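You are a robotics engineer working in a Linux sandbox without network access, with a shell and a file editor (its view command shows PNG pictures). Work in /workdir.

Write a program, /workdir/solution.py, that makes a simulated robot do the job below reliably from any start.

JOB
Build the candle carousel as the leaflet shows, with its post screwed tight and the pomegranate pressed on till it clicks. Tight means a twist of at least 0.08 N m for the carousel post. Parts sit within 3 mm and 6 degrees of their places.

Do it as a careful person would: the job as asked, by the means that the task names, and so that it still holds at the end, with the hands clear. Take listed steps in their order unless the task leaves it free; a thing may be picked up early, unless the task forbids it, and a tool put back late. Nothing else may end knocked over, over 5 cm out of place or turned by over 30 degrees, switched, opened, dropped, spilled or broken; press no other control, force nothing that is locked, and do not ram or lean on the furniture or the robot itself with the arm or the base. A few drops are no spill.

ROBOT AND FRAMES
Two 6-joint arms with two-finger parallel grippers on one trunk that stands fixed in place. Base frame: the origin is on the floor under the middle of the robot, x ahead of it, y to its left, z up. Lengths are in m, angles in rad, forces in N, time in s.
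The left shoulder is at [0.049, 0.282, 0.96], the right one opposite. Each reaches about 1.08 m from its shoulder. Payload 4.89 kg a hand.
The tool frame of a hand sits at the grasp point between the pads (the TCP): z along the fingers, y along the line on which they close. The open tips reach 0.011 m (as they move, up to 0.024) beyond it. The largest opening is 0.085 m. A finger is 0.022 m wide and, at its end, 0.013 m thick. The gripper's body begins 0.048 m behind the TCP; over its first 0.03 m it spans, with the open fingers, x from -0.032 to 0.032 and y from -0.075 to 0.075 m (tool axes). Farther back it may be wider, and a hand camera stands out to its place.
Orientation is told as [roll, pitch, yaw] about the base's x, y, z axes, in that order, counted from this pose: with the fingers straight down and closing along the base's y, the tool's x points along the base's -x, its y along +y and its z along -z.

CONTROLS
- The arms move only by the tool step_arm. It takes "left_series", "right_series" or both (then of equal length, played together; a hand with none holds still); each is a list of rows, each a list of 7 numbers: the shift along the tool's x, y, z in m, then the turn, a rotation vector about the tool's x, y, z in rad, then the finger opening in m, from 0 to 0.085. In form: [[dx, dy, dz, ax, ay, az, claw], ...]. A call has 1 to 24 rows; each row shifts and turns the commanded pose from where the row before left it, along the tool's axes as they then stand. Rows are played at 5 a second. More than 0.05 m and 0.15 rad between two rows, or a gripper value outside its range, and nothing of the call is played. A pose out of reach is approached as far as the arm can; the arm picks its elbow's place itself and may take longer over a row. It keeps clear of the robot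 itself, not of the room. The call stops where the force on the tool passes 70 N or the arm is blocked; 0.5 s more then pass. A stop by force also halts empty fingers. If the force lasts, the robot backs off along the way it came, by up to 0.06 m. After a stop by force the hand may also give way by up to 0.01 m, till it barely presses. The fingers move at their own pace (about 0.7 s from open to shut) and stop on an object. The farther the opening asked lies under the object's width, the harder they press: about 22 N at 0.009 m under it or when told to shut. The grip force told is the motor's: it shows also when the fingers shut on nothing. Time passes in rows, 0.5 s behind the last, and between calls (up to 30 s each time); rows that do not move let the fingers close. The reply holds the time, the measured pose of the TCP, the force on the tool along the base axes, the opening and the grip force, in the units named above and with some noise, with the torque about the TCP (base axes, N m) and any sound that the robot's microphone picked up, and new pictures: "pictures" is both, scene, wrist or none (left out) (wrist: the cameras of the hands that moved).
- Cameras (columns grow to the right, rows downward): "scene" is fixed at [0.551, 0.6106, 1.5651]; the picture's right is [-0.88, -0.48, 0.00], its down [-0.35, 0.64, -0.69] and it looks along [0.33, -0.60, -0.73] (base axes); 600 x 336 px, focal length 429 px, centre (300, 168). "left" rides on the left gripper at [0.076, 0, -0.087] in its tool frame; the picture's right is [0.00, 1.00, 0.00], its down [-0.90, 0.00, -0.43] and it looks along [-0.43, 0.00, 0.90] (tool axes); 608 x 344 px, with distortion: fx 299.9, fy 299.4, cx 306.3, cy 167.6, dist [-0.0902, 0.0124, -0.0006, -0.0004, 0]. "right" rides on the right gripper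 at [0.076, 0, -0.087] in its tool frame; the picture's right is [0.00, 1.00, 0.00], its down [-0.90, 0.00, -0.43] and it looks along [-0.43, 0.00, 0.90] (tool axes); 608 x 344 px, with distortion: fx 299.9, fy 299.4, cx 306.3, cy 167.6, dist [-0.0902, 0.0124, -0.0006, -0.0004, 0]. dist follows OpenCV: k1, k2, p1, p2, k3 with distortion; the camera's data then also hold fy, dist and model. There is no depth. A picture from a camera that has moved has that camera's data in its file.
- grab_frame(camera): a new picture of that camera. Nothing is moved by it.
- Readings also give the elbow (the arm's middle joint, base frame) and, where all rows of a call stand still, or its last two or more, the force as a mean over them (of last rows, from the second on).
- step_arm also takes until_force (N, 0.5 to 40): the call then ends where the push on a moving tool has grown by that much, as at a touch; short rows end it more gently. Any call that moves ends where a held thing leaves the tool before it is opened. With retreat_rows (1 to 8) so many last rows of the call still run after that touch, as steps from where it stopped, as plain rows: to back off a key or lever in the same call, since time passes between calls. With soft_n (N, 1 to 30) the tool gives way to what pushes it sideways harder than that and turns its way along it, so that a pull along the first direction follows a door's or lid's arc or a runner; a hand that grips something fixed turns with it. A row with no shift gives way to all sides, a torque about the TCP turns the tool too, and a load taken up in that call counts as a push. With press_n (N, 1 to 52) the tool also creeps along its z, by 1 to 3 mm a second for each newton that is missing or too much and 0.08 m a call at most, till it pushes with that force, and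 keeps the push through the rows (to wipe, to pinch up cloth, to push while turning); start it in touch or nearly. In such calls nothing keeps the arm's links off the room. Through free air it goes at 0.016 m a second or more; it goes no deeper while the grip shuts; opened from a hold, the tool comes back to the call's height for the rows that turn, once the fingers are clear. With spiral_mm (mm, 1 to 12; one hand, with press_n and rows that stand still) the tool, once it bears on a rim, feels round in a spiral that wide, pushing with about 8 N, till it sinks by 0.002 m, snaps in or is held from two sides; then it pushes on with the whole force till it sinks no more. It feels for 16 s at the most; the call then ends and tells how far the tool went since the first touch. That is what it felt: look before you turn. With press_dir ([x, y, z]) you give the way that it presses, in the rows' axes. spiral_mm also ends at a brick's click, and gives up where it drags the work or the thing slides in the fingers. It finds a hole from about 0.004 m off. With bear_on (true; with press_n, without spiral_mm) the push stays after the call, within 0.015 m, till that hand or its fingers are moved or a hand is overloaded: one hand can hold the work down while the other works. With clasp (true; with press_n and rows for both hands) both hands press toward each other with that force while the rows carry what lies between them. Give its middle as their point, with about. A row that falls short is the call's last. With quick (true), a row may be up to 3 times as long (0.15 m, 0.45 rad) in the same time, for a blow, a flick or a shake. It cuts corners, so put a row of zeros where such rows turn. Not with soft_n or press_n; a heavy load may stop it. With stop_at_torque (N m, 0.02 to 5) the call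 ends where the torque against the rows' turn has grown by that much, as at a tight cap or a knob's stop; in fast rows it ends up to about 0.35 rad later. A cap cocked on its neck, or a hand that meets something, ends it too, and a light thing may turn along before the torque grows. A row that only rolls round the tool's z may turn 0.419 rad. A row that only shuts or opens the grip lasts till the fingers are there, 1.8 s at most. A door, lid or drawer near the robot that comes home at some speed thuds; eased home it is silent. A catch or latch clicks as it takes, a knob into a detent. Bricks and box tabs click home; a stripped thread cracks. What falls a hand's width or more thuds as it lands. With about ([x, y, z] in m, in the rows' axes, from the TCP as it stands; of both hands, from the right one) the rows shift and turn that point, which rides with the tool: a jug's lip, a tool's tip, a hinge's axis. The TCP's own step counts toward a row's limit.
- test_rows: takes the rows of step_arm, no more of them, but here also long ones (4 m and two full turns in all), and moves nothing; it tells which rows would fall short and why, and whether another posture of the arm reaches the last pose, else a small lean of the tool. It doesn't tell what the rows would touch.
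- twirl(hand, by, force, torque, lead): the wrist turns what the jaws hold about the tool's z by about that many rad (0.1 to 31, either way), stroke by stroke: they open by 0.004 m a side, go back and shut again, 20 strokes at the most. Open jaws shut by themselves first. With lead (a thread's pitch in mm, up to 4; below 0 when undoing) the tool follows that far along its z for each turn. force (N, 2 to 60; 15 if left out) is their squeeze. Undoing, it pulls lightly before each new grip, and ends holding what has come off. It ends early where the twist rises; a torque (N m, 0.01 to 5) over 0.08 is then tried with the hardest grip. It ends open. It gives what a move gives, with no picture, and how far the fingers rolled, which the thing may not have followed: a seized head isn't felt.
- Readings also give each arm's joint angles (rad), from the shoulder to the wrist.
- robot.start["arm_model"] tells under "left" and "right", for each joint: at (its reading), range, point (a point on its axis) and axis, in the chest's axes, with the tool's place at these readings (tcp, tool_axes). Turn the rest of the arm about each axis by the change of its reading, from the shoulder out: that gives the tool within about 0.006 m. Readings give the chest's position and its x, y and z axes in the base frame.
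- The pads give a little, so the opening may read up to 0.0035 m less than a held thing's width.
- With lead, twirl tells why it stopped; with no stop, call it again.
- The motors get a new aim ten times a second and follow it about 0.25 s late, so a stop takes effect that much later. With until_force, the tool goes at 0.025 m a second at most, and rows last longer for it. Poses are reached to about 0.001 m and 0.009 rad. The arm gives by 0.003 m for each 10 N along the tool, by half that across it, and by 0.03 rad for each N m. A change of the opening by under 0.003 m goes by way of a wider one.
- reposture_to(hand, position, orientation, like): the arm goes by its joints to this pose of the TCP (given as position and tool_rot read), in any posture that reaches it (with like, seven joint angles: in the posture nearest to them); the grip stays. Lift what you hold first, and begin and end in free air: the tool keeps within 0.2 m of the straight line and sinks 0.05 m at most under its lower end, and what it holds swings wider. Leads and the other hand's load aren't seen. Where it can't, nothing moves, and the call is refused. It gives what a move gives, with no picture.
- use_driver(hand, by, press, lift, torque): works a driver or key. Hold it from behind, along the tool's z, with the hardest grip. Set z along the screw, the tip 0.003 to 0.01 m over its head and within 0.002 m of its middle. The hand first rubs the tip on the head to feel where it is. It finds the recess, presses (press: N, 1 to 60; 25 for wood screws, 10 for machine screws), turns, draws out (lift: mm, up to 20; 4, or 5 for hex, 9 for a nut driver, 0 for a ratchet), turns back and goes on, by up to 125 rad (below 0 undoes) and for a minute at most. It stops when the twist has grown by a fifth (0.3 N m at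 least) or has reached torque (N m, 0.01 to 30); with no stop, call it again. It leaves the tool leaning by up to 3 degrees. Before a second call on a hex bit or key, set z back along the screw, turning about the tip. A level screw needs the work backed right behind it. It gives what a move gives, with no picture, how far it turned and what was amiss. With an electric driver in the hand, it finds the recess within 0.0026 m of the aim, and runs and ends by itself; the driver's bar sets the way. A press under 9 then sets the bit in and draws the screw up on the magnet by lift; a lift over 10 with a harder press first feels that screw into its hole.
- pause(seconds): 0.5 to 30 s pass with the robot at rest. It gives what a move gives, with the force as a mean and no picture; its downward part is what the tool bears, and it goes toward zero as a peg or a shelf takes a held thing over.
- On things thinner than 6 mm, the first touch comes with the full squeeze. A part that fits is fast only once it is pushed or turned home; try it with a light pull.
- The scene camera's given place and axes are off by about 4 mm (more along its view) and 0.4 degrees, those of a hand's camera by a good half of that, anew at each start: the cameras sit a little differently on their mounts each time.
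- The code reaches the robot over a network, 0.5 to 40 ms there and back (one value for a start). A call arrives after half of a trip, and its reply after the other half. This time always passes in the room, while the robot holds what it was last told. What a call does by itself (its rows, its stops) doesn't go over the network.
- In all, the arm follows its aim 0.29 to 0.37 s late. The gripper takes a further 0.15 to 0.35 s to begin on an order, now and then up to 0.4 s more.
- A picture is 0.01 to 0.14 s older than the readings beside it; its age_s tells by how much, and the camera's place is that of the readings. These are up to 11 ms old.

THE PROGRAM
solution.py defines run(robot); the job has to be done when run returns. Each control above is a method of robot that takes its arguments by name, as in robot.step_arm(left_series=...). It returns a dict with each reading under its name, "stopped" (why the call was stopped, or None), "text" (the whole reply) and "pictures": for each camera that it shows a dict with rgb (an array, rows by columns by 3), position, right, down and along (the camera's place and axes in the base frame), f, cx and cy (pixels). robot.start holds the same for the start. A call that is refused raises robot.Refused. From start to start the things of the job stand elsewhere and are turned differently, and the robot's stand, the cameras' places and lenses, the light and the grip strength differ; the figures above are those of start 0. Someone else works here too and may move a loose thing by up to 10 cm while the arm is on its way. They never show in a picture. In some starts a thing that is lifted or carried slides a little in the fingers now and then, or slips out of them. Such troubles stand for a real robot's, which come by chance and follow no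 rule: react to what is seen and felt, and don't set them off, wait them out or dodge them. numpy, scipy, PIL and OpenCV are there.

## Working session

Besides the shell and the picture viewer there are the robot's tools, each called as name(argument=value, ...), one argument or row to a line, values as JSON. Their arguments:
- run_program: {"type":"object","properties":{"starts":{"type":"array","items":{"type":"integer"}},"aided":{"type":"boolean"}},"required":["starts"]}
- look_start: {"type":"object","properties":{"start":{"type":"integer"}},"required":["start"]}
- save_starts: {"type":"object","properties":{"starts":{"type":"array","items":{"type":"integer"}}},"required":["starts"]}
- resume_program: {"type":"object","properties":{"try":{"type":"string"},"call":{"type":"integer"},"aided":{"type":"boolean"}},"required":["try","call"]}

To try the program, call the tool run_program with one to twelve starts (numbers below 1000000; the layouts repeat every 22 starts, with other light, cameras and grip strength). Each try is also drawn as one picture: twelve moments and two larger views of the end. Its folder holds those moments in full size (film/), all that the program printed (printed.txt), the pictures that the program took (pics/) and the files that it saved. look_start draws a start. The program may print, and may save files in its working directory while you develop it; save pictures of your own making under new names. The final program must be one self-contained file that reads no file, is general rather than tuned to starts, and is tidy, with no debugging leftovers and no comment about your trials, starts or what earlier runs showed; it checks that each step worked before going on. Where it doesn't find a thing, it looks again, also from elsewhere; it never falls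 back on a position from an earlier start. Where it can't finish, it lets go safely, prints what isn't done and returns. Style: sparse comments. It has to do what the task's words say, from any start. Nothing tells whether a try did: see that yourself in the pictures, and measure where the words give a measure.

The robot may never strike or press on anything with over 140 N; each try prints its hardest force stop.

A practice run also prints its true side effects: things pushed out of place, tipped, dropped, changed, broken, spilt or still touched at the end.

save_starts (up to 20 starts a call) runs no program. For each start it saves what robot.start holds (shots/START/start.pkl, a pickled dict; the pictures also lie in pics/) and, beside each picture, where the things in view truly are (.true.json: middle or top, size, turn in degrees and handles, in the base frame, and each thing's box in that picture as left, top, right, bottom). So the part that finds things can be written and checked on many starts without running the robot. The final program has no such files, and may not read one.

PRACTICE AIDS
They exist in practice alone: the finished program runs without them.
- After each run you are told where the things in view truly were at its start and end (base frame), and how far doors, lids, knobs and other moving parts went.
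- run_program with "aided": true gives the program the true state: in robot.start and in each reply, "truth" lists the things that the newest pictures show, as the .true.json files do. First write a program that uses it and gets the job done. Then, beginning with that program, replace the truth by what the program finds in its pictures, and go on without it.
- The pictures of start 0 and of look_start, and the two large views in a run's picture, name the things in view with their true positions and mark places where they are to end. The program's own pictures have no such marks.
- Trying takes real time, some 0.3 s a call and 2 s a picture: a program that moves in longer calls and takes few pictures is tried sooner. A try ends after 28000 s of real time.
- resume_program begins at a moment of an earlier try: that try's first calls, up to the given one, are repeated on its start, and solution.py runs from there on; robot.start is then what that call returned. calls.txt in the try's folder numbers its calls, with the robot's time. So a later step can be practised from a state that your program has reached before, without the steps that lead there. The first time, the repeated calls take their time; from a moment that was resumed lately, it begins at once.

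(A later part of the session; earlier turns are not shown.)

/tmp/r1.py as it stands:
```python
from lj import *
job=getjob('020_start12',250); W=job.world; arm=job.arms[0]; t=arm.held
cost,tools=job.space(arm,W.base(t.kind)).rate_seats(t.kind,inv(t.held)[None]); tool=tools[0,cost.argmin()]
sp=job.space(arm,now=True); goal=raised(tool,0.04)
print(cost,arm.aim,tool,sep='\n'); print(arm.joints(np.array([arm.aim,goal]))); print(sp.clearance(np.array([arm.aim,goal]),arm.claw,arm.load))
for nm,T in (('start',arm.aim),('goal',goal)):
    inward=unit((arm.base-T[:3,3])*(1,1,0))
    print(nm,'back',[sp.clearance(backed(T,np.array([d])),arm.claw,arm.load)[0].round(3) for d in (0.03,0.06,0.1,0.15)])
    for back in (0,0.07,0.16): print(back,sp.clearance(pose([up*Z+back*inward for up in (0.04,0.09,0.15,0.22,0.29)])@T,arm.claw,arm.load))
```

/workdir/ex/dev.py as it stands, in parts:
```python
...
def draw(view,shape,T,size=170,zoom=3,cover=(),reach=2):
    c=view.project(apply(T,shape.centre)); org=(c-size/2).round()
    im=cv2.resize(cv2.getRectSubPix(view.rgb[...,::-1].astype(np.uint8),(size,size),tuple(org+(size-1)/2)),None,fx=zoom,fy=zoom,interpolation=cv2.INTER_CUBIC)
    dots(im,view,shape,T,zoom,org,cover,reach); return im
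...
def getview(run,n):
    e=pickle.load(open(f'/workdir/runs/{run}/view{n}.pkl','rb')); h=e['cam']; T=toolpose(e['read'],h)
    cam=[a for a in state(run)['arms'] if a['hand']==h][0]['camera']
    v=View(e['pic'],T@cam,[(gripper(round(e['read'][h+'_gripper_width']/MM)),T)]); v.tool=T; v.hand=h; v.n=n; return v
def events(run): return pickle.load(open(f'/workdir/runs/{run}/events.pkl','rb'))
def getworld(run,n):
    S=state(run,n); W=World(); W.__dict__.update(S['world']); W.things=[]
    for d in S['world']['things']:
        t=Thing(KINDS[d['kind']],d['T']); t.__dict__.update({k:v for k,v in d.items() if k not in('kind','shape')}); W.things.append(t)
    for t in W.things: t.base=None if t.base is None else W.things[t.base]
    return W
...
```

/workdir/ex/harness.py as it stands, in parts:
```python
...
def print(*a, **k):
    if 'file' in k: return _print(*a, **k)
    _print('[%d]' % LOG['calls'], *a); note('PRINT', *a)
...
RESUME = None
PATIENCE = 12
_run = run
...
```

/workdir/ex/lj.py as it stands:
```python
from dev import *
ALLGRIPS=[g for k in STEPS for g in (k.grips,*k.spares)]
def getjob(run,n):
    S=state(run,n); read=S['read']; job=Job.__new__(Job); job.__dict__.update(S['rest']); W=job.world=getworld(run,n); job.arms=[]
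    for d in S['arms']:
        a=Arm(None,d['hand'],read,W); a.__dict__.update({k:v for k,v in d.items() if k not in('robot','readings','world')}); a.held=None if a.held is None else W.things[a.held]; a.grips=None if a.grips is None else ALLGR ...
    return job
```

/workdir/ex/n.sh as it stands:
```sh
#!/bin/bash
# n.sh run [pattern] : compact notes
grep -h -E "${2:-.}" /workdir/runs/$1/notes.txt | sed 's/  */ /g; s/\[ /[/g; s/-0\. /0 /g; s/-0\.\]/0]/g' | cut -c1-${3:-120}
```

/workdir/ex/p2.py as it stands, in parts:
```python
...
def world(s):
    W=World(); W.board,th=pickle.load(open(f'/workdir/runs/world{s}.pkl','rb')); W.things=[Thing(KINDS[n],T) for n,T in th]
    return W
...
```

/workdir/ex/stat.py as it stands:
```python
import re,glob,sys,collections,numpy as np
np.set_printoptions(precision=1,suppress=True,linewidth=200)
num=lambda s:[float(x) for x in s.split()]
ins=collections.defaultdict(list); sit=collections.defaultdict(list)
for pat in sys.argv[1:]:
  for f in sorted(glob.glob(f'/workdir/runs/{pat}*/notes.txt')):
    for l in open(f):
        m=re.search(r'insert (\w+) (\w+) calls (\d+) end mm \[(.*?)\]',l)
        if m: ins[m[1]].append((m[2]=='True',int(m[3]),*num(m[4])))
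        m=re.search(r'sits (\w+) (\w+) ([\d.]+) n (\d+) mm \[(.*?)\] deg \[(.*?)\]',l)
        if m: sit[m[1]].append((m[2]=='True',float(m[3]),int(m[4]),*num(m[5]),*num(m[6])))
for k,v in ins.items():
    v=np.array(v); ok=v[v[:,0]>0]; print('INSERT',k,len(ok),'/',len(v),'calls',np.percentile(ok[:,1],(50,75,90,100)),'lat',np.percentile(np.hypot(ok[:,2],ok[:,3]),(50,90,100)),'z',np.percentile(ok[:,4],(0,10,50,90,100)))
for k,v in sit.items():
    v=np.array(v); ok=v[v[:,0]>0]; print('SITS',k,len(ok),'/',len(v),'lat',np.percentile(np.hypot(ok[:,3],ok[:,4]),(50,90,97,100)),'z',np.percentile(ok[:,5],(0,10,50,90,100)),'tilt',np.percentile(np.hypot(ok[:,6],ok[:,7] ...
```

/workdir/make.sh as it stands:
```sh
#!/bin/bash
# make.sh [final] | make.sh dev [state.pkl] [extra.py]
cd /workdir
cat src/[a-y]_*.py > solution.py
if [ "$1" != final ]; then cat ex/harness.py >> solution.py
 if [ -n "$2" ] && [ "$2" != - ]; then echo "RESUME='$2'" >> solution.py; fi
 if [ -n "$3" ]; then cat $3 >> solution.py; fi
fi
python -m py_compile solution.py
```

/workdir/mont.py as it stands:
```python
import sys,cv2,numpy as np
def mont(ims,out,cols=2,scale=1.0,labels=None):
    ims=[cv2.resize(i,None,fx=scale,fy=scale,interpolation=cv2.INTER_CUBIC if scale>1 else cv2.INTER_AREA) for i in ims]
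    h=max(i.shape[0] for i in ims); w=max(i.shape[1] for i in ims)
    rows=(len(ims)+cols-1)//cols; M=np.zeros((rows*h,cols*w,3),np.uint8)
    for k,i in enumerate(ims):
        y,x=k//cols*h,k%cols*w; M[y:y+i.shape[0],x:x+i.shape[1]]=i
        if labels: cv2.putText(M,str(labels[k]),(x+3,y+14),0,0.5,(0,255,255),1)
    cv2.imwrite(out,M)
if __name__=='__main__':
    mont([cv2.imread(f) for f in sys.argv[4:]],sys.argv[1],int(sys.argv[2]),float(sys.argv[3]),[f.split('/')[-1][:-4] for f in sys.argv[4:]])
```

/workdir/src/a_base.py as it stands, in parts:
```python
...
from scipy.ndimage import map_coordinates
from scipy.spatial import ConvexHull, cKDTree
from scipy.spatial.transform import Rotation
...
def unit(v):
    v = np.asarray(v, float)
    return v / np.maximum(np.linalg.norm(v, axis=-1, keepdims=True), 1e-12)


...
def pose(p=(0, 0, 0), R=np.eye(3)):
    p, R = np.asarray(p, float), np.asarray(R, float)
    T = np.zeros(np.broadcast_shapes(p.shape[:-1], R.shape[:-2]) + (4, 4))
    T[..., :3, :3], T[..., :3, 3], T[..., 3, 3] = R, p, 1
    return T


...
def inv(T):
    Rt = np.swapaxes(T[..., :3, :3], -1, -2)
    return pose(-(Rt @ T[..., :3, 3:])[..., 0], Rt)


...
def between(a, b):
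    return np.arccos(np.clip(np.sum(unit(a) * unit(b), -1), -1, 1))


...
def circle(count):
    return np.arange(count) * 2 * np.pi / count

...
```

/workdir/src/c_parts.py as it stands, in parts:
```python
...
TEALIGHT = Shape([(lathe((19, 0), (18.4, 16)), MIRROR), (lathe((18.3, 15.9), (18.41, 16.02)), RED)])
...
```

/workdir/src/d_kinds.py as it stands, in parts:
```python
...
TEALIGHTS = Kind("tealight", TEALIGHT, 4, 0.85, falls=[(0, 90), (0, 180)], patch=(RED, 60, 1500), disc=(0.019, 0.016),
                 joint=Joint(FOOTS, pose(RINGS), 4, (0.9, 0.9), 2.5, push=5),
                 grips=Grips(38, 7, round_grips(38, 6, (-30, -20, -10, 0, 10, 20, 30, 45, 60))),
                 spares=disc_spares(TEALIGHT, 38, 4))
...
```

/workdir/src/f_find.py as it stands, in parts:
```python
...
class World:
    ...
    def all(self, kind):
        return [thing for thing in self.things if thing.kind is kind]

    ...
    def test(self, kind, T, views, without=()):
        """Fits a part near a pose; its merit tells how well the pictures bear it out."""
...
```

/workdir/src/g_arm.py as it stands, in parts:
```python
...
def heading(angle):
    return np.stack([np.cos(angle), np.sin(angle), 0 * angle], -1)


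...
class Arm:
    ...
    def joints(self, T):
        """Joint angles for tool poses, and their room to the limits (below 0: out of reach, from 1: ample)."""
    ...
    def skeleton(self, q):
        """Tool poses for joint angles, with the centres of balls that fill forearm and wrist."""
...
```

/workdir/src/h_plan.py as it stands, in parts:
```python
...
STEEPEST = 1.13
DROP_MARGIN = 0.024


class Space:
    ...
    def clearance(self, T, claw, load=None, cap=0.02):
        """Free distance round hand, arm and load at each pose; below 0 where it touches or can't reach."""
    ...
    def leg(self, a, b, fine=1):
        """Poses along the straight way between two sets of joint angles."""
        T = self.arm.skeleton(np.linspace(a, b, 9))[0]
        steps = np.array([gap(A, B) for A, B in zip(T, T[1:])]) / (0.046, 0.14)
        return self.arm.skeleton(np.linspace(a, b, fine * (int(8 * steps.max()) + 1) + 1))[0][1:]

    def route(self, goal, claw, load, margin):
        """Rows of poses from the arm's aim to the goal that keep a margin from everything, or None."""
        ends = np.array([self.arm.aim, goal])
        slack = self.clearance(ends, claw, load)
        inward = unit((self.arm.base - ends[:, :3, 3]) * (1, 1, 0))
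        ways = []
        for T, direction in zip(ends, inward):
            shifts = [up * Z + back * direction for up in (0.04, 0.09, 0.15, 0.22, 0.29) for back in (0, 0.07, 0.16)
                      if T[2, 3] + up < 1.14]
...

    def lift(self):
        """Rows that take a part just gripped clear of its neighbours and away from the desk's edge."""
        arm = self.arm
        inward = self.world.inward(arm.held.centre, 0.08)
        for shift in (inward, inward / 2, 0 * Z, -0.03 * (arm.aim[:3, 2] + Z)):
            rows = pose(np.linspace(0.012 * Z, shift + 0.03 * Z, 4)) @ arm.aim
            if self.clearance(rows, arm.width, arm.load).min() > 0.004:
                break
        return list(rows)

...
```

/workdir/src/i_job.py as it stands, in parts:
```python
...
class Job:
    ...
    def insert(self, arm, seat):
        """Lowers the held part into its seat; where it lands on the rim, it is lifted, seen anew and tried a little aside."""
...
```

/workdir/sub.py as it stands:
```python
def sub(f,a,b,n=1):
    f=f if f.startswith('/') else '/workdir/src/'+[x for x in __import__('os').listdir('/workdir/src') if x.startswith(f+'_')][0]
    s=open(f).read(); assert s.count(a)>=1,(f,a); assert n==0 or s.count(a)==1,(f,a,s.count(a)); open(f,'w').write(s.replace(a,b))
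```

```bash
cd /workdir/ex; cp /tmp/r1.py r1.py; python r1.py
```

```text
[[2.128]]
[[ 0.199 -0.917  0.346  0.841]
 [-0.458 -0.399 -0.794 -0.039]
 [ 0.866  0.    -0.5    0.824]
 [ 0.     0.     0.     1.   ]]
[[ 0.05  -0.995  0.089  0.728]
 [-0.491 -0.102 -0.865 -0.057]
 [ 0.87  -0.001 -0.494  0.945]
 [ 0.     0.     0.     1.   ]]
(array([[-0.184,  1.113,  1.226, -0.77 , -0.8  ,  2.505],
       [-0.2  ,  0.711,  1.469, -0.483, -0.979,  2.133]]), array([1.333, 0.736]))
[0.007 0.02 ]
start back [np.float64(-0.002), np.float64(-0.002), np.float64(0.009), np.float64(0.02)]
0 [-0.004  0.006  0.02   0.02   0.02 ]
0.07 [-0.003 -0.012  0.019  0.02   0.02 ]
0.16 [ 0.02  -0.002  0.019  0.02   0.02 ]
goal back [np.float64(0.02), np.float64(0.02), np.float64(0.02), np.float64(0.02)]
0 [0.02 0.02 0.02 0.02 0.02]
0.07 [0.02 0.02 0.02 0.02 0.02]
0.16 [0.02 0.02 0.02 0.02 0.02]
```

```bash
cd /workdir; cat > /tmp/e5.py <<'EOF'
import sys; sys.path.insert(0,'/workdir')
from sub import sub
s=open('/workdir/src/h_plan.py').read()
a=s.index('    def route('); b=s.index('    def lift(')
s=s[:a]+'''    def stations(self, T):
        """Poses round a pose by way of which it may be reached or left."""
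        inward = unit((self.arm.base - T[:3, 3]) * (1, 1, 0))
        shifts = [up * Z + back * inward for up in (0.04, 0.09, 0.15, 0.22, 0.29) for back in (0, 0.07, 0.16)]
        shifts += [up * Z + 0.07 * side for up in (0, 0.17) for side in heading(circle(8))]
        poses = pose([-0.06 * T[:3, 2], *shifts]) @ T
        return poses[poses[:, 2, 3] < 1.14]

    def route(self, goal, claw, load, margin):
        """Rows of poses from the arm's aim to the goal that keep a margin from everything, or None."""
        ends = np.array([self.arm.aim, goal])
        slack, (first, last) = self.clearance(ends, claw, load), self.arm.joints(ends)[0]
        vias = np.vstack([self.stations(T) for T in ends])
        swing, *_, roll = (first + last) / 2
        nodes = np.vstack([first, last, self.arm.joints(vias[self.clearance(vias, claw, load) > margin])[0],
                           (swing, 0.25, 1.55, 0, 0, roll), (swing, -0.2, 1.9, 0, 0, roll)])
        astray = self.world.inward(self.arm.skeleton(nodes)[0][:, :3, 3], 0.09) * bool(load)
        effort = np.linalg.norm((nodes[:, None] - nodes) * PACE, axis=-1) + 1 + 200 * np.linalg.norm(astray, axis=1)

        @functools.lru_cache(None)
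        def free(a, b):
            T = self.leg(nodes[a], nodes[b], 3)
            away = np.linalg.norm(T[:, None, :3, 3] - ends[:, :3, 3], axis=-1)
            need = np.minimum((np.minimum(slack, 0.8 * slack) - 0.001 + 0.25 * away).min(1), margin)
            return all((self.clearance(T[k::3], claw, load) > need[k::3]).all() for k in (2, 0, 1))

        for _ in range(250):
            previous, path = dijkstra(effort, indices=0, return_predecessors=True)[1], [1]
            while path[0] > 0:
                path.insert(0, previous[path[0]])
            if path[0] < 0:
                break
            steps = list(zip(path, path[1:]))
            blocked = next((step for step in steps if not free(*step)), None)
            if not blocked:
                legs = [self.leg(nodes[a], nodes[b]) for a, b in steps]
                return [T for leg in legs for T in (*leg, leg[-1])][:-1]
            effort[blocked] = np.inf
        return None

'''+s[b:]
s=s.replace("DROP_MARGIN = 0.024\n","DROP_MARGIN = 0.024\nPACE = np.array([16, 16, 12, 7, 7, 7])\n")
open('/workdir/src/h_plan.py','w').write(s)
sub('a','from scipy.spatial import ConvexHull','from scipy.sparse.csgraph import dijkstra\nfrom scipy.spatial import ConvexHull')
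EOF
python /tmp/e5.py; cd ex; cat >> r1.py <<'EOF'
for m in (0.018,0.008,0.003):
    t0=time.time(); r=sp.route(goal,arm.claw,arm.load,m); print(m,r and len(r),time.time()-t0)
    if r: print(np.array(r)[::2,:3,3].tolist().__repr__()[:0], np.array(r)[::3,:3,3], sp.clearance(np.array(r),arm.claw,arm.load))
EOF
python r1.py | tail -n +20
```

```text
0.16 [0.02 0.02 0.02 0.02 0.02]
0.018 15 1.1295974254608154
 [[ 0.878 -0.039  0.824]
 [ 0.902 -0.014  0.824]
 [ 0.895  0.01   0.867]
 [ 0.891  0.011  0.994]
 [ 0.813 -0.027  0.989]] [0.018 0.018 0.018 0.019 0.02  0.02  0.018 0.02  0.02  0.02  0.02  0.02  0.02  0.02  0.02 ]
0.008 12 0.8392317295074463
 [[ 0.878 -0.039  0.824]
 [ 0.911 -0.027  0.868]
 [ 0.891  0.011  0.994]
 [ 0.813 -0.027  0.989]] [0.018 0.018 0.018 0.018 0.02  0.02  0.02  0.02  0.02  0.02  0.02  0.02 ]
0.003 12 0.6114485263824463
 [[ 0.842 -0.003  0.824]
 [ 0.846  0.031  0.867]
 [ 0.841  0.031  0.994]
 [ 0.787 -0.016  0.988]] [0.014 0.02  0.02  0.02  0.02  0.02  0.02  0.02  0.02  0.02  0.02  0.02 ]
```

```bash
cd /workdir; sed -i 's/^PATIENCE = 12/PATIENCE = 18/' ex/harness.py; ./make.sh dev; du -sh runs; df -h . | tail -1
```

```text
2.1G	runs
/dev/vda        252G  3.9G   78G   5% /
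```

run_program(
  starts=[1,3,5,6,8,10,12,13],
)

```text
start 1: the program ran to its end; ended at 792 s after 274 calls; force stops 0; side effects: none; picture: runs/021_start1/film.png
truly, at the start (base frame, m): red tealight middle [0.902, 0.375, 0.751], turned -27.0 degrees; red tealight middle [0.837, 0.339, 0.751], turned 58.0 degrees; red tealight middle [0.668, -0.226, 0.751], turned 129.0 degrees; red tealight middle [0.753, -0.099, 0.751], turned 67.0 degrees; slotted wooden hub middle [0.914, 0.132, 0.748], turned -85.0 degrees; melon vane middle [0.921, 0.214, 0.745], turned -2.0 degrees; melon vane middle [0.728, 0.149, 0.748], turned -2.0 degrees; melon vane middle [0.81, 0.246, 0.759], turned 90.0 degrees; melon vane middle [0.642, -0.112, 0.755], turned -62.0 degrees; melon vane middle [0.745, -0.186, 0.759], turned -90.0 degrees; melon vane middle [0.775, -0.292, 0.748], turned -23.0 degrees; carousel post middle [0.895, 0.03, 0.817], turned 0.0 degrees; pomegranate finial middle [0.899, -0.141, 0.765], turned 80.0 degrees; marble carousel foot middle [0.73, 0.03, 0.753], turned -90.0 degrees; carousel board middle [0.785, 0.03, 0.746], turned -90.0 degrees
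truly, at the end (base frame, m): red tealight middle [0.766, -0.005, 0.769], turned -119.0 degrees; red tealight middle [0.766, 0.066, 0.769], turned 54.0 degrees; red tealight middle [0.693, -0.006, 0.769], turned -176.0 degrees; red tealight middle [0.693, 0.066, 0.769], turned 122.0 degrees; slotted wooden hub middle [0.73, 0.031, 0.891], turned -81.0 degrees; melon vane middle [0.77, 0.063, 0.903], turned 39.0 degrees; melon vane middle [0.722, 0.082, 0.903], turned 99.0 degrees; melon vane middle [0.682, 0.05, 0.903], turned 159.0 degrees; melon vane middle [0.689, -0.001, 0.903], turned -141.0 degrees; melon vane middle [0.777, 0.011, 0.903], turned -21.0 degrees; melon vane middle [0.737, -0.02, 0.903], turned -81.0 degrees; carousel post middle [0.73, 0.03, 0.835], turned 0.0 degrees; pomegranate finial middle [0.73, 0.03, 0.929], turned 92.0 degrees
[136] a vane slipped out of the fingers
[274] The carousel is built.
[274] cpu 130 s, time 792.3

start 3: the program ran to its end; ended at 740 s after 252 calls; force stops 0; side effects: none; picture: runs/021_start3/film.png
truly, at the start (base frame, m): red tealight middle [0.711, 0.162, 0.751], turned 103.0 degrees; red tealight middle [0.787, 0.178, 0.751], turned -37.0 degrees; red tealight middle [0.808, -0.118, 0.751], turned 27.0 degrees; red tealight middle [0.834, -0.212, 0.751], turned -154.0 degrees; slotted wooden hub middle [0.893, -0.046, 0.748], turned 110.0 degrees; melon vane middle [0.678, 0.348, 0.748], turned -57.0 degrees; melon vane middle [0.791, 0.281, 0.748], turned 148.0 degrees; melon vane middle [0.917, 0.346, 0.746], turned -7.0 degrees; melon vane middle [0.637, -0.151, 0.748], turned -103.0 degrees; melon vane middle [0.913, -0.25, 0.743], turned 174.0 degrees; melon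 vane middle [0.842, -0.336, 0.743], turned 125.0 degrees; carousel post middle [0.895, 0.03, 0.817], turned 0.0 degrees; pomegranate finial middle [0.775, -0.173, 0.765], turned -97.0 degrees; marble carousel foot middle [0.73, 0.03, 0.753], turned -90.0 degrees; carousel board middle [0.785, 0.03, 0.746], turned -90.0 degrees
truly, at the end (base frame, m): red tealight middle [0.766, 0.066, 0.769], turned 164.0 degrees; red tealight middle [0.693, 0.067, 0.769], turned 30.0 degrees; red tealight middle [0.694, -0.005, 0.769], turned -27.0 degrees; red tealight middle [0.766, -0.006, 0.769], turned -162.0 degrees; slotted wooden hub middle [0.73, 0.03, 0.891], turned 128.0 degrees; melon vane middle [0.761, -0.011, 0.903], turned -52.0 degrees; melon vane middle [0.75, 0.077, 0.903], turned 68.0 degrees; melon vane middle [0.698, 0.071, 0.903], turned 128.0 degrees; melon vane middle [0.679, 0.024, 0.903], turned -172.0 degrees; melon vane middle [0.71, -0.018, 0.903], turned -112.0 degrees; melon vane middle [0.781, 0.037, 0.903], turned 8.0 degrees; carousel post middle [0.73, 0.03, 0.835], turned -5.0 degrees; pomegranate finial middle [0.73, 0.03, 0.929], turned -77.0 degrees
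[252] The carousel is built.
[252] cpu 122 s, time 739.9

start 5: the program ran to its end; ended at 755 s after 258 calls; force stops 0; side effects: none; picture: runs/021_start5/film.png
truly, at the start (base frame, m): red tealight middle [0.702, 0.34, 0.751], turned 91.0 degrees; red tealight middle [0.946, 0.378, 0.749], turned 58.0 degrees; red tealight middle [0.838, 0.015, 0.751], turned 180.0 degrees; red tealight middle [0.884, -0.27, 0.751], turned 45.0 degrees; slotted wooden hub middle [0.916, 0.156, 0.748], turned 145.0 degrees; melon vane middle [0.657, 0.172, 0.748], turned -150.0 degrees; melon vane middle [0.824, 0.373, 0.743], turned -66.0 degrees; melon vane middle [0.868, 0.247, 0.748], turned 176.0 degrees; melon vane middle [0.68, -0.186, 0.759], turned -90.0 degrees; melon vane middle [0.729, -0.285, 0.748], turned -105.0 degrees; melon vane middle [0.738, -0.095, 0.748], turned 173.0 degrees; carousel post middle [0.895, 0.03, 0.817], turned 0.0 degrees; pomegranate finial middle [0.818, -0.094, 0.765], turned 165.0 degrees; marble carousel foot middle [0.73, 0.03, 0.753], turned -90.0 degrees; carousel board middle [0.785, 0.03, 0.746], turned -90.0 degrees
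truly, at the end (base frame, m): red tealight middle [0.766, 0.065, 0.769], turned 86.0 degrees; red tealight middle [0.764, -0.007, 0.769], turned 117.0 degrees; red tealight middle [0.694, 0.067, 0.769], turned 155.0 degrees; red tealight middle [0.692, -0.005, 0.769], turned 50.0 degrees; slotted wooden hub middle [0.729, 0.029, 0.891], turned 143.0 degrees; melon vane middle [0.722, -0.021, 0.903], turned -97.0 degrees; melon vane middle [0.735, 0.081, 0.903], turned 83.0 degrees; melon vane middle [0.681, 0.01, 0.903], turned -157.0 degrees; melon vane middle [0.776, 0.049, 0.903], turned 23.0 degrees; melon vane middle [0.769, -0.002, 0.903], turned -37.0 degrees; melon vane middle [0.688, 0.061, 0.903], turned 143.0 degrees; carousel post middle [0.729, 0.03, 0.835], turned 1.0 degrees; pomegranate finial middle [0.729, 0.03, 0.929], turned 135.0 degrees
[16] a post slipped out of the fingers
[258] The carousel is built.
[258] cpu 124 s, time 755.0

start 6: the program ran to its end; ended at 1089 s after 458 calls; force stops 0; side effects: none; picture: runs/021_start6/film.png
truly, at the start (base frame, m): red tealight middle [0.801, 0.366, 0.751], turned -148.0 degrees; red tealight middle [0.885, 0.396, 0.746], turned 9.0 degrees; red tealight middle [0.817, -0.21, 0.751], turned 12.0 degrees; red tealight middle [0.874, -0.016, 0.751], turned -92.0 degrees; slotted wooden hub middle [0.863, 0.091, 0.748], turned -10.0 degrees; melon vane middle [0.662, 0.163, 0.752], turned 17.0 degrees; melon vane middle [0.723, 0.328, 0.748], turned -8.0 degrees; melon vane middle [0.841, 0.259, 0.748], turned -17.0 degrees; melon vane middle [0.797, -0.275, 0.748], turned 5.0 degrees; melon vane middle [0.642, -0.162, 0.743], turned -65.0 degrees; melon vane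 middle [0.738, -0.1, 0.748], turned -173.0 degrees; carousel post middle [0.895, 0.03, 0.817], turned 0.0 degrees; pomegranate finial middle [1.028, -0.268, 0.756], turned -40.0 degrees; marble carousel foot middle [0.73, 0.03, 0.753], turned -90.0 degrees; carousel board middle [0.785, 0.03, 0.746], turned -90.0 degrees
truly, at the end (base frame, m): red tealight middle [0.766, 0.066, 0.769], turned -155.0 degrees; red tealight middle [0.694, -0.006, 0.769], turned -103.0 degrees; red tealight middle [0.766, -0.005, 0.769], turned -15.0 degrees; red tealight middle [0.694, 0.066, 0.769], turned -19.0 degrees; slotted wooden hub middle [0.73, 0.03, 0.891], turned -6.0 degrees; melon vane middle [0.76, 0.072, 0.903], turned 54.0 degrees; melon vane middle [0.699, -0.011, 0.903], turned -126.0 degrees; melon vane middle [0.71, 0.077, 0.903], turned 114.0 degrees; melon vane middle [0.781, 0.025, 0.903], turned -6.0 degrees; melon vane middle [0.751, -0.017, 0.903], turned -66.0 degrees; melon vane middle [0.679, 0.036, 0.903], turned 174.0 degrees; carousel post middle [0.73, 0.03, 0.835], turned -6.0 degrees; pomegranate finial middle [0.73, 0.03, 0.929], turned -40.0 degrees
[157] the tealight didn't go in
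[224] the tealight didn't go in
[293] the tealight didn't go in
[458] The carousel is built.
[458] cpu 170 s, time 1088.9

start 8: the program ran to its end; ended at 859 s after 309 calls; force stops 0; side effects: none; picture: runs/021_start8/film.png
truly, at the start (base frame, m): red tealight middle [0.734, 0.163, 0.751], turned 44.0 degrees; red tealight middle [0.848, 0.293, 0.751], turned -47.0 degrees; red tealight middle [0.82, -0.091, 0.751], turned 168.0 degrees; red tealight middle [0.739, -0.091, 0.751], turned 102.0 degrees; slotted wooden hub middle [0.88, 0.166, 0.748], turned 178.0 degrees; melon vane middle [0.873, 0.377, 0.744], turned 96.0 degrees; melon vane middle [0.745, 0.246, 0.759], turned 90.0 degrees; melon vane middle [0.73, 0.338, 0.748], turned 163.0 degrees; melon vane middle [0.641, -0.164, 0.748], turned -83.0 degrees; melon vane middle [0.757, -0.283, 0.748], turned 154.0 degrees; melon vane middle [0.81, -0.186, 0.759], turned -90.0 degrees; carousel post middle [0.895, 0.03, 0.817], turned 0.0 degrees; pomegranate finial middle [0.981, -0.313, 0.756], turned -129.0 degrees; marble carousel foot middle [0.73, 0.03, 0.753], turned -90.0 degrees; carousel board middle [0.785, 0.03, 0.746], turned -90.0 degrees
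truly, at the end (base frame, m): red tealight middle [0.767, 0.066, 0.769], turned -46.0 degrees; red tealight middle [0.765, -0.006, 0.769], turned -49.0 degrees; red tealight middle [0.692, -0.006, 0.769], turned -150.0 degrees; red tealight middle [0.693, 0.066, 0.769], turned 142.0 degrees; slotted wooden hub middle [0.729, 0.03, 0.891], turned 175.0 degrees; melon vane middle [0.781, 0.024, 0.903], turned -6.0 degrees; melon vane middle [0.76, 0.072, 0.903], turned 55.0 degrees; melon vane middle [0.709, 0.077, 0.903], turned 114.0 degrees; melon vane middle [0.678, 0.036, 0.903], turned 175.0 degrees; melon vane middle [0.699, -0.011, 0.903], turned -126.0 degrees; melon vane middle [0.751, -0.017, 0.903], turned -65.0 degrees; carousel post middle [0.73, 0.03, 0.835], turned 1.0 degrees; pomegranate finial middle [0.73, 0.03, 0.929], turned -111.0 degrees
[71] the tealight can't be put in as it is held
[259] the left hand fell short
[296] the right hand fell short
[309] The carousel is built.
[309] cpu 163 s, time 858.8

start 10: the program ran to its end; ended at 747 s after 256 calls; force stops 0; side effects: none; picture: runs/021_start10/film.png
truly, at the start (base frame, m): red tealight middle [0.725, 0.336, 0.751], turned 46.0 degrees; red tealight middle [0.664, 0.32, 0.751], turned 92.0 degrees; red tealight middle [0.996, -0.199, 0.742], turned 15.0 degrees; red tealight middle [0.926, -0.176, 0.751], turned 52.0 degrees; slotted wooden hub middle [0.68, 0.155, 0.748], turned 15.0 degrees; melon vane middle [0.68, 0.246, 0.759], turned 90.0 degrees; melon vane middle [0.909, 0.296, 0.748], turned 164.0 degrees; melon vane middle [0.81, 0.246, 0.759], turned 90.0 degrees; melon vane middle [0.639, -0.185, 0.747], turned 98.0 degrees; melon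 vane middle [0.703, -0.299, 0.743], turned 103.0 degrees; melon vane middle [0.808, -0.114, 0.748], turned 132.0 degrees; carousel post middle [0.895, 0.03, 0.817], turned 0.0 degrees; pomegranate finial middle [0.868, -0.273, 0.765], turned -84.0 degrees; marble carousel foot middle [0.73, 0.03, 0.753], turned -90.0 degrees; carousel board middle [0.785, 0.03, 0.746], turned -90.0 degrees
truly, at the end (base frame, m): red tealight middle [0.766, 0.066, 0.769], turned 50.0 degrees; red tealight middle [0.693, 0.067, 0.769], turned 132.0 degrees; red tealight middle [0.764, -0.006, 0.769], turned 86.0 degrees; red tealight middle [0.692, -0.006, 0.769], turned 87.0 degrees; slotted wooden hub middle [0.729, 0.03, 0.891], turned 7.0 degrees; melon vane middle [0.749, 0.078, 0.903], turned 67.0 degrees; melon vane middle [0.698, 0.072, 0.903], turned 127.0 degrees; melon vane middle [0.759, -0.011, 0.903], turned -53.0 degrees; melon vane middle [0.708, -0.017, 0.903], turned -113.0 degrees; melon vane middle [0.78, 0.036, 0.903], turned 7.0 degrees; melon vane middle [0.677, 0.025, 0.903], turned -173.0 degrees; carousel post middle [0.729, 0.03, 0.835], turned 19.0 degrees; pomegranate finial middle [0.729, 0.03, 0.929], turned -56.0 degrees
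[256] The carousel is built.
[256] cpu 115 s, time 747.4

start 12: the program ran to its end; ended at 803 s after 266 calls; force stops 0; side effects: none; picture: runs/021_start12/film.png
truly, at the start (base frame, m): red tealight middle [0.657, 0.232, 0.751], turned 147.0 degrees; red tealight middle [0.807, 0.152, 0.751], turned 90.0 degrees; red tealight middle [0.679, -0.201, 0.751], turned 173.0 degrees; red tealight middle [0.771, -0.193, 0.751], turned -10.0 degrees; slotted wooden hub middle [0.906, 0.033, 0.748], turned 48.0 degrees; melon vane middle [0.813, 0.081, 0.748], turned -19.0 degrees; melon vane middle [0.772, 0.242, 0.748], turned -42.0 degrees; melon vane middle [0.883, 0.279, 0.747], turned 163.0 degrees; melon vane middle [0.662, -0.352, 0.748], turned 7.0 degrees; melon vane middle [0.875, -0.433, 0.743], turned 16.0 degrees; melon vane middle [0.849, -0.249, 0.748], turned 58.0 degrees; carousel post middle [0.895, -0.07, 0.817], turned 0.0 degrees; pomegranate finial middle [0.847, -0.052, 0.765], turned -140.0 degrees; marble carousel foot middle [0.73, -0.07, 0.753], turned -90.0 degrees
truly, at the end (base frame, m): red tealight middle [0.767, -0.035, 0.769], turned -158.0 degrees; red tealight middle [0.695, -0.034, 0.769], turned 16.0 degrees; red tealight middle [0.693, -0.106, 0.769], turned 98.0 degrees; red tealight middle [0.766, -0.107, 0.769], turned -58.0 degrees; slotted wooden hub middle [0.73, -0.07, 0.891], turned 35.0 degrees; melon vane middle [0.688, -0.099, 0.903], turned -145.0 degrees; melon vane middle [0.684, -0.048, 0.903], turned 155.0 degrees; melon vane middle [0.773, -0.041, 0.903], turned 35.0 degrees; melon vane middle [0.776, -0.093, 0.903], turned -25.0 degrees; melon vane middle [0.734, -0.121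, 0.903], turned -85.0 degrees; melon vane middle [0.727, -0.019, 0.903], turned 95.0 degrees; carousel post middle [0.73, -0.07, 0.835], turned 3.0 degrees; pomegranate finial middle [0.73, -0.07, 0.929], turned -153.0 degrees
[250] the hub isn't seen where it was
[253] the hub isn't seen where it was
[266] The carousel is built.
[266] cpu 147 s, time 803.1

start 13: the program ran to its end; ended at 844 s after 326 calls; force stops 0; side effects: none; picture: runs/021_start13/film.png
truly, at the start (base frame, m): red tealight middle [0.667, 0.174, 0.751], turned -3.0 degrees; red tealight middle [0.931, 0.387, 0.749], turned 98.0 degrees; red tealight middle [0.982, -0.278, 0.742], turned 91.0 degrees; red tealight middle [0.931, -0.189, 0.751], turned -115.0 degrees; slotted wooden hub middle [0.865, -0.061, 0.748], turned 125.0 degrees; melon vane middle [0.742, 0.267, 0.748], turned 177.0 degrees; melon vane middle [0.741, 0.343, 0.748], turned 2.0 degrees; melon vane middle [0.92, 0.109, 0.748], turned 106.0 degrees; melon vane middle [0.704, -0.102, 0.748], turned 9.0 degrees; melon vane middle [0.752, -0.279, 0.748], turned 2.0 degrees; melon vane middle [0.852, -0.281, 0.748], turned 169.0 degrees; carousel post middle [0.895, 0.03, 0.817], turned 0.0 degrees; pomegranate finial middle [0.618, -0.162, 0.756], turned -134.0 degrees; marble carousel foot middle [0.73, 0.03, 0.753], turned -90.0 degrees; carousel board middle [0.785, 0.03, 0.746], turned -90.0 degrees
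truly, at the end (base frame, m): red tealight middle [0.769, 0.064, 0.769], turned -69.0 degrees; red tealight middle [0.766, -0.008, 0.769], turned -176.0 degrees; red tealight middle [0.696, 0.067, 0.769], turned 99.0 degrees; red tealight middle [0.693, -0.005, 0.769], turned -124.0 degrees; slotted wooden hub middle [0.731, 0.03, 0.891], turned -173.0 degrees; melon vane middle [0.762, -0.011, 0.903], turned -53.0 degrees; melon vane middle [0.7, 0.071, 0.903], turned 127.0 degrees; melon vane middle [0.751, 0.077, 0.903], turned 67.0 degrees; melon vane middle [0.68, 0.024, 0.903], turned -173.0 degrees; melon vane middle [0.782, 0.036, 0.903], turned 7.0 degrees; melon vane middle [0.711, -0.017, 0.903], turned -113.0 degrees; carousel post middle [0.731, 0.03, 0.835], turned 2.0 degrees; pomegranate finial middle [0.731, 0.03, 0.929], turned -116.0 degrees
[225] the right hand fell short
[326] The carousel is built.
[326] cpu 130 s, time 844.0
```

```bash
cd /workdir; cp -r src old/src21; python ex/stat.py 021; ex/n.sh 021_start6 '^\[(7.|8.|9.|1[01].)\]' 110 | head -22; sed -n '88,157p' runs/021_start6/moves.txt | grep "force': [25]}\|stopped" | awk '{printf "%s %s %s%s%s %s | ", $1,$6,$9,$10,$11,($18=="stopped"?"S":"-")} NR%4==0{print ""}'; echo; ex/n.sh 021_start6 '^\[(29.|30.|31.)\]' 110 | head -16
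```

```text
INSERT post 8 / 8 calls [ 6.   6.   7.8 12. ] lat [0.7 1.1 1.2] z [3.9 3.9 4.2 4.5 4.6]
INSERT tealight 32 / 35 calls [ 6.   6.   7.9 38. ] lat [0.6 0.9 1.1] z [-0.2  0.   0.2  0.8  2. ]
INSERT hub 8 / 8 calls [5.5 6.  6.  6. ] lat [0.3 0.5 0.5] z [-0.4 -0.3 -0.1  0.1  0.2]
INSERT vane 48 / 48 calls [ 6.  6.  6. 24.] lat [0.4 0.8 1.2] z [-1.5 -1.2 -0.5  0.2  1.1]
INSERT pomegranate 8 / 8 calls [6. 6. 6. 6.] lat [0.5 1.  1.2] z [-0.6 -0.5 -0.1  0.3  0.7]
SITS post 16 / 16 lat [0.7 1.6 2.3 2.6] z [-0.5 -0.3 -0.2  0.2  0.6] tilt [0.2 0.8 1.1]
SITS tealight 39 / 39 lat [0.6 1.2 1.4 1.6] z [-1.  -0.5 -0.1  0.6  1.1] tilt [1.3 3.8 6.7]
SITS hub 8 / 8 lat [0.4 0.8 1.  1.1] z [-1.1 -1.1 -0.4 -0.   0.1] tilt [0.6 0.7 0.7]
SITS vane 96 / 96 lat [1.6 3.  3.5 4. ] z [-1.3 -0.9 -0.2  0.9  1.6] tilt [1.3 2.1 3.5]
SITS pomegranate 16 / 16 lat [0.5 1.2 1.8 1.8] z [-2.  -1.2 -0.1  0.5  0.7] tilt [0.7 1.  1.3]
[70] refit tealight True offset 1.0 tilt 0
[77] load 0.84 0.03 0.82 0.83 mm [0.3 0.1 0.1] deg [0 0. 0]
[78] load 0.85 0.00 0.86 0.86 mm [0. 0 0.] deg [0 0. 0]
[78] track foot True 0.75 n 380 mm [0.1 -0.4 0. ] deg [0 0. 0.1]
[79] load 0.86 0.03 0.88 0.86 mm [0. 0 0.] deg [0 0. 0]
[85] insert tealight True calls 6 end mm [0.4 -0.4 0.5] deg [-0.3 0.1 0.2]
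[87] sits tealight True 0.86 n 88 mm [-0.9 -0.5 -0.1] deg [-0.6 1.3 0.9]
[87] take tealight [0.884 0.395 0.743] tilt 17 left set 0 grip 1 pitch -20 skew 0.0 lean 3
[88] refit tealight True offset 2.0 tilt 17
[95] load 0.89 0.88 0.84 0.82 mm [0.1 0.6 -1.5] deg [0. 0. 0]
[96] load 0.79 0.80 0.73 0.72 mm [0.1 -0.1 0 ] deg [0. 0. 0]
[96] track foot True 0.68 n 311 mm [0.2 0.4 0. ] deg [0 0 0.1]
[97] load 0.88 0.90 0.86 0.84 mm [-0.1 0.1 0. ] deg [0. 0. 0]
[102] load 0.86 0.86 0.83 0.81 mm [0. 0 0] deg [0. 0. 0]
[106] load 0.86 0.87 0.84 0.82 mm [0 0 0.] deg [0. 0. 0]
[109] load 0.87 0.86 0.84 0.84 mm [0 0. 0.] deg [0. 0. 0]
[112] load 0.87 0.85 0.81 0.80 mm [0. 0 0] deg [0. 0. 0]
[116] load 0.87 0.87 0.86 0.84 mm [0 0 0.] deg [0. 0. 0]
101 2} [0.6932,-0.0053,0.7881] S | 105 2} [0.6922,-0.0052,0.7889] S | 108 2} [0.6943,-0.0062,0.7881] S | 111 2} [0.6937,-0.0047,0.7882] S | 
115 2} [0.6937,-0.0071,0.7883] S | 121 2} [0.6918,-0.0054,0.7889] S | 124 2} [0.6948,-0.0058,0.7886] S | 130 2} [0.693,-0.0052,0.7882] S | 
134 2} [0.6941,-0.0066,0.7882] S | 140 2} [0.6945,-0.0045,0.789] S | 146 2} [0.6924,-0.006,0.7881] S | 152 2} [0.6933,-0.0037,0.789] S | 
155 2} [0.6933,-0.007,0.7884] S | 
[292] load 0.95 0.96 0.93 0.94 mm [0. 0 0] deg [0. 0. 0]
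[292] insert tealight False calls 65 end mm [-1.5 -0.5 9.6] deg [0.1 0 0.2]
[293] PRINT the tealight didn't go in
[293] lay_down tealight
[297] refit tealight True offset 0.6 tilt 0
[297] take tealight [0.87 -0.057 0.747] tilt 0 left set 0 grip 1 pitch -20 skew 0.0 lean 20
[298] refit tealight True offset 0.0 tilt 0
[305] load 0.98 0.98 0.98 0.98 mm [-0.3 0. 0.1] deg [0. 0. 0]
[306] load 0.98 0.51 0.98 0.98 mm [0. 0 0] deg [0. 0. 0]
[306] track foot True 0.68 n 278 mm [-0.1 0.4 0. ] deg [0. 0. -0.1]
[307] load 0.98 0.54 0.98 0.98 mm [0. 0 0] deg [0. 0. 0]
[311] insert tealight True calls 4 end mm [0 -0.6 0.2] deg [0 0 0.2]
[313] sits tealight True 0.91 n 87 mm [0.3 -0.6 0.4] deg [-1.2 -1.8 1.4]
[313] take hub [0.863 0.091 0.748] tilt 0 left set 0 grip 2 pitch 0 skew 0.0 lean 0
[314] refit hub True offset 0.1 tilt 0
```

```bash
cd /workdir/ex; python - <<'EOF'
from dev import *
run='021_start6'; ev=events(run); ims=[]
v=getview(run,88); W=getworld(run,94); 
t=[t for t in W.things if t.held is not None][0]
W0=getworld(run,87); t0=min(W0.all(TEALIGHTS),key=lambda t:np.linalg.norm(t.centre-(0.884,0.395,0.743)))
print(t0.T); f=W0.test(TEALIGHTS,t0.T,[v],[t0]); print(f.T,f.merit)
ims.append(draw(v,TEALIGHT,f.T,130,3))
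for n in (97,292,307):
    v=getview(run,n); es=[e for e in ev if e[0]==n and e[1]=='sight_load']
    for e in es: print(n,'%.2f'%e[4][1],(inv(v.tool)@e[4][0])[:3,3]*1000,np.degrees(between(e[4][0][:3,2],Z)).round(1), e[4][0][:3,2]@v.tool[:3,1])
    ims.append(draw(v,TEALIGHT,es[-1][4][0],160,390/160))
mont(ims,'/workdir/v.png',4)
EOF
sed -n '89,94p' ../runs/021_start6/moves.txt | cut -c1-130
```

```text
[[ 0.317 -0.947 -0.045  0.885]
 [ 0.911  0.291  0.294  0.393]
 [-0.265 -0.134  0.955  0.735]
 [ 0.     0.     0.     1.   ]]
[[ 0.269 -0.963 -0.001  0.885]
 [ 0.921  0.257  0.291  0.394]
 [-0.28  -0.079  0.957  0.734]
 [ 0.     0.     0.     1.   ]] 1.070522855431042
97 0.88 [10.846  0.654 24.289] 1.0 0.003403252181824495
97 0.90 [10.593  0.543 24.621] 1.0 0.005795556153518929
97 0.86 [ 9.576  0.603 25.742] 0.2 3.167332526594145e-07
97 0.84 [ 9.112  0.616 26.421] 0.2 3.114437559503226e-07
292 0.95 [ 9.697  0.061 26.117] 1.0 0.00381148623306995
292 0.96 [ 8.155 -0.018 28.406] 1.4 0.006852587732923115
292 0.93 [ 9.643  0.097 25.919] 0.1 5.293154334565773e-06
292 0.94 [ 9.385  0.059 26.306] 0.1 5.306527392448727e-06
307 0.98 [ 8.863 -0.04  29.841] 0.5 0.0004125736249770657
307 0.54 [ 3.155  0.768 32.377] 10.5 -0.003853904220762725
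307 0.98 [ 8.894 -0.028 29.62 ] 0.0 6.126834979784744e-08
307 0.98 [ 8.757 -0.027 29.821] 0.0 5.682534094028207e-08
89 step_arm left 6 {'until_force': 4} t 341.8 [0.8883, 0.4, 0.7925] F [0.6, 0.5, -0.5] w 0.0525 
90 step_arm left 9 {'until_force': 3} t 344.2 [0.8857, 0.4016, 0.7623] F [-0.6, 0.0, 0.3] w 0.0525 
91 step_arm left 2 {} t 345.6 [0.8858, 0.4015, 0.7623] F [-0.2, -0.2, -0.6] w 0.0378 
92 step_arm left 3 {'until_force': 12} t 346.8 [0.8861, 0.4014, 0.7711] F [0.1, 0.3, -0.6] w 0.0378 
93 step_arm left 4 {} t 348.3 [0.8858, 0.3745, 0.8006] F [-0.3, 0.1, 0.3] w 0.0378 
94 step_arm left 24 {} t 358.5 [0.6699, -0.0305, 0.8183] F [0.6, -0.1, 0.4] w 0.0378 
```

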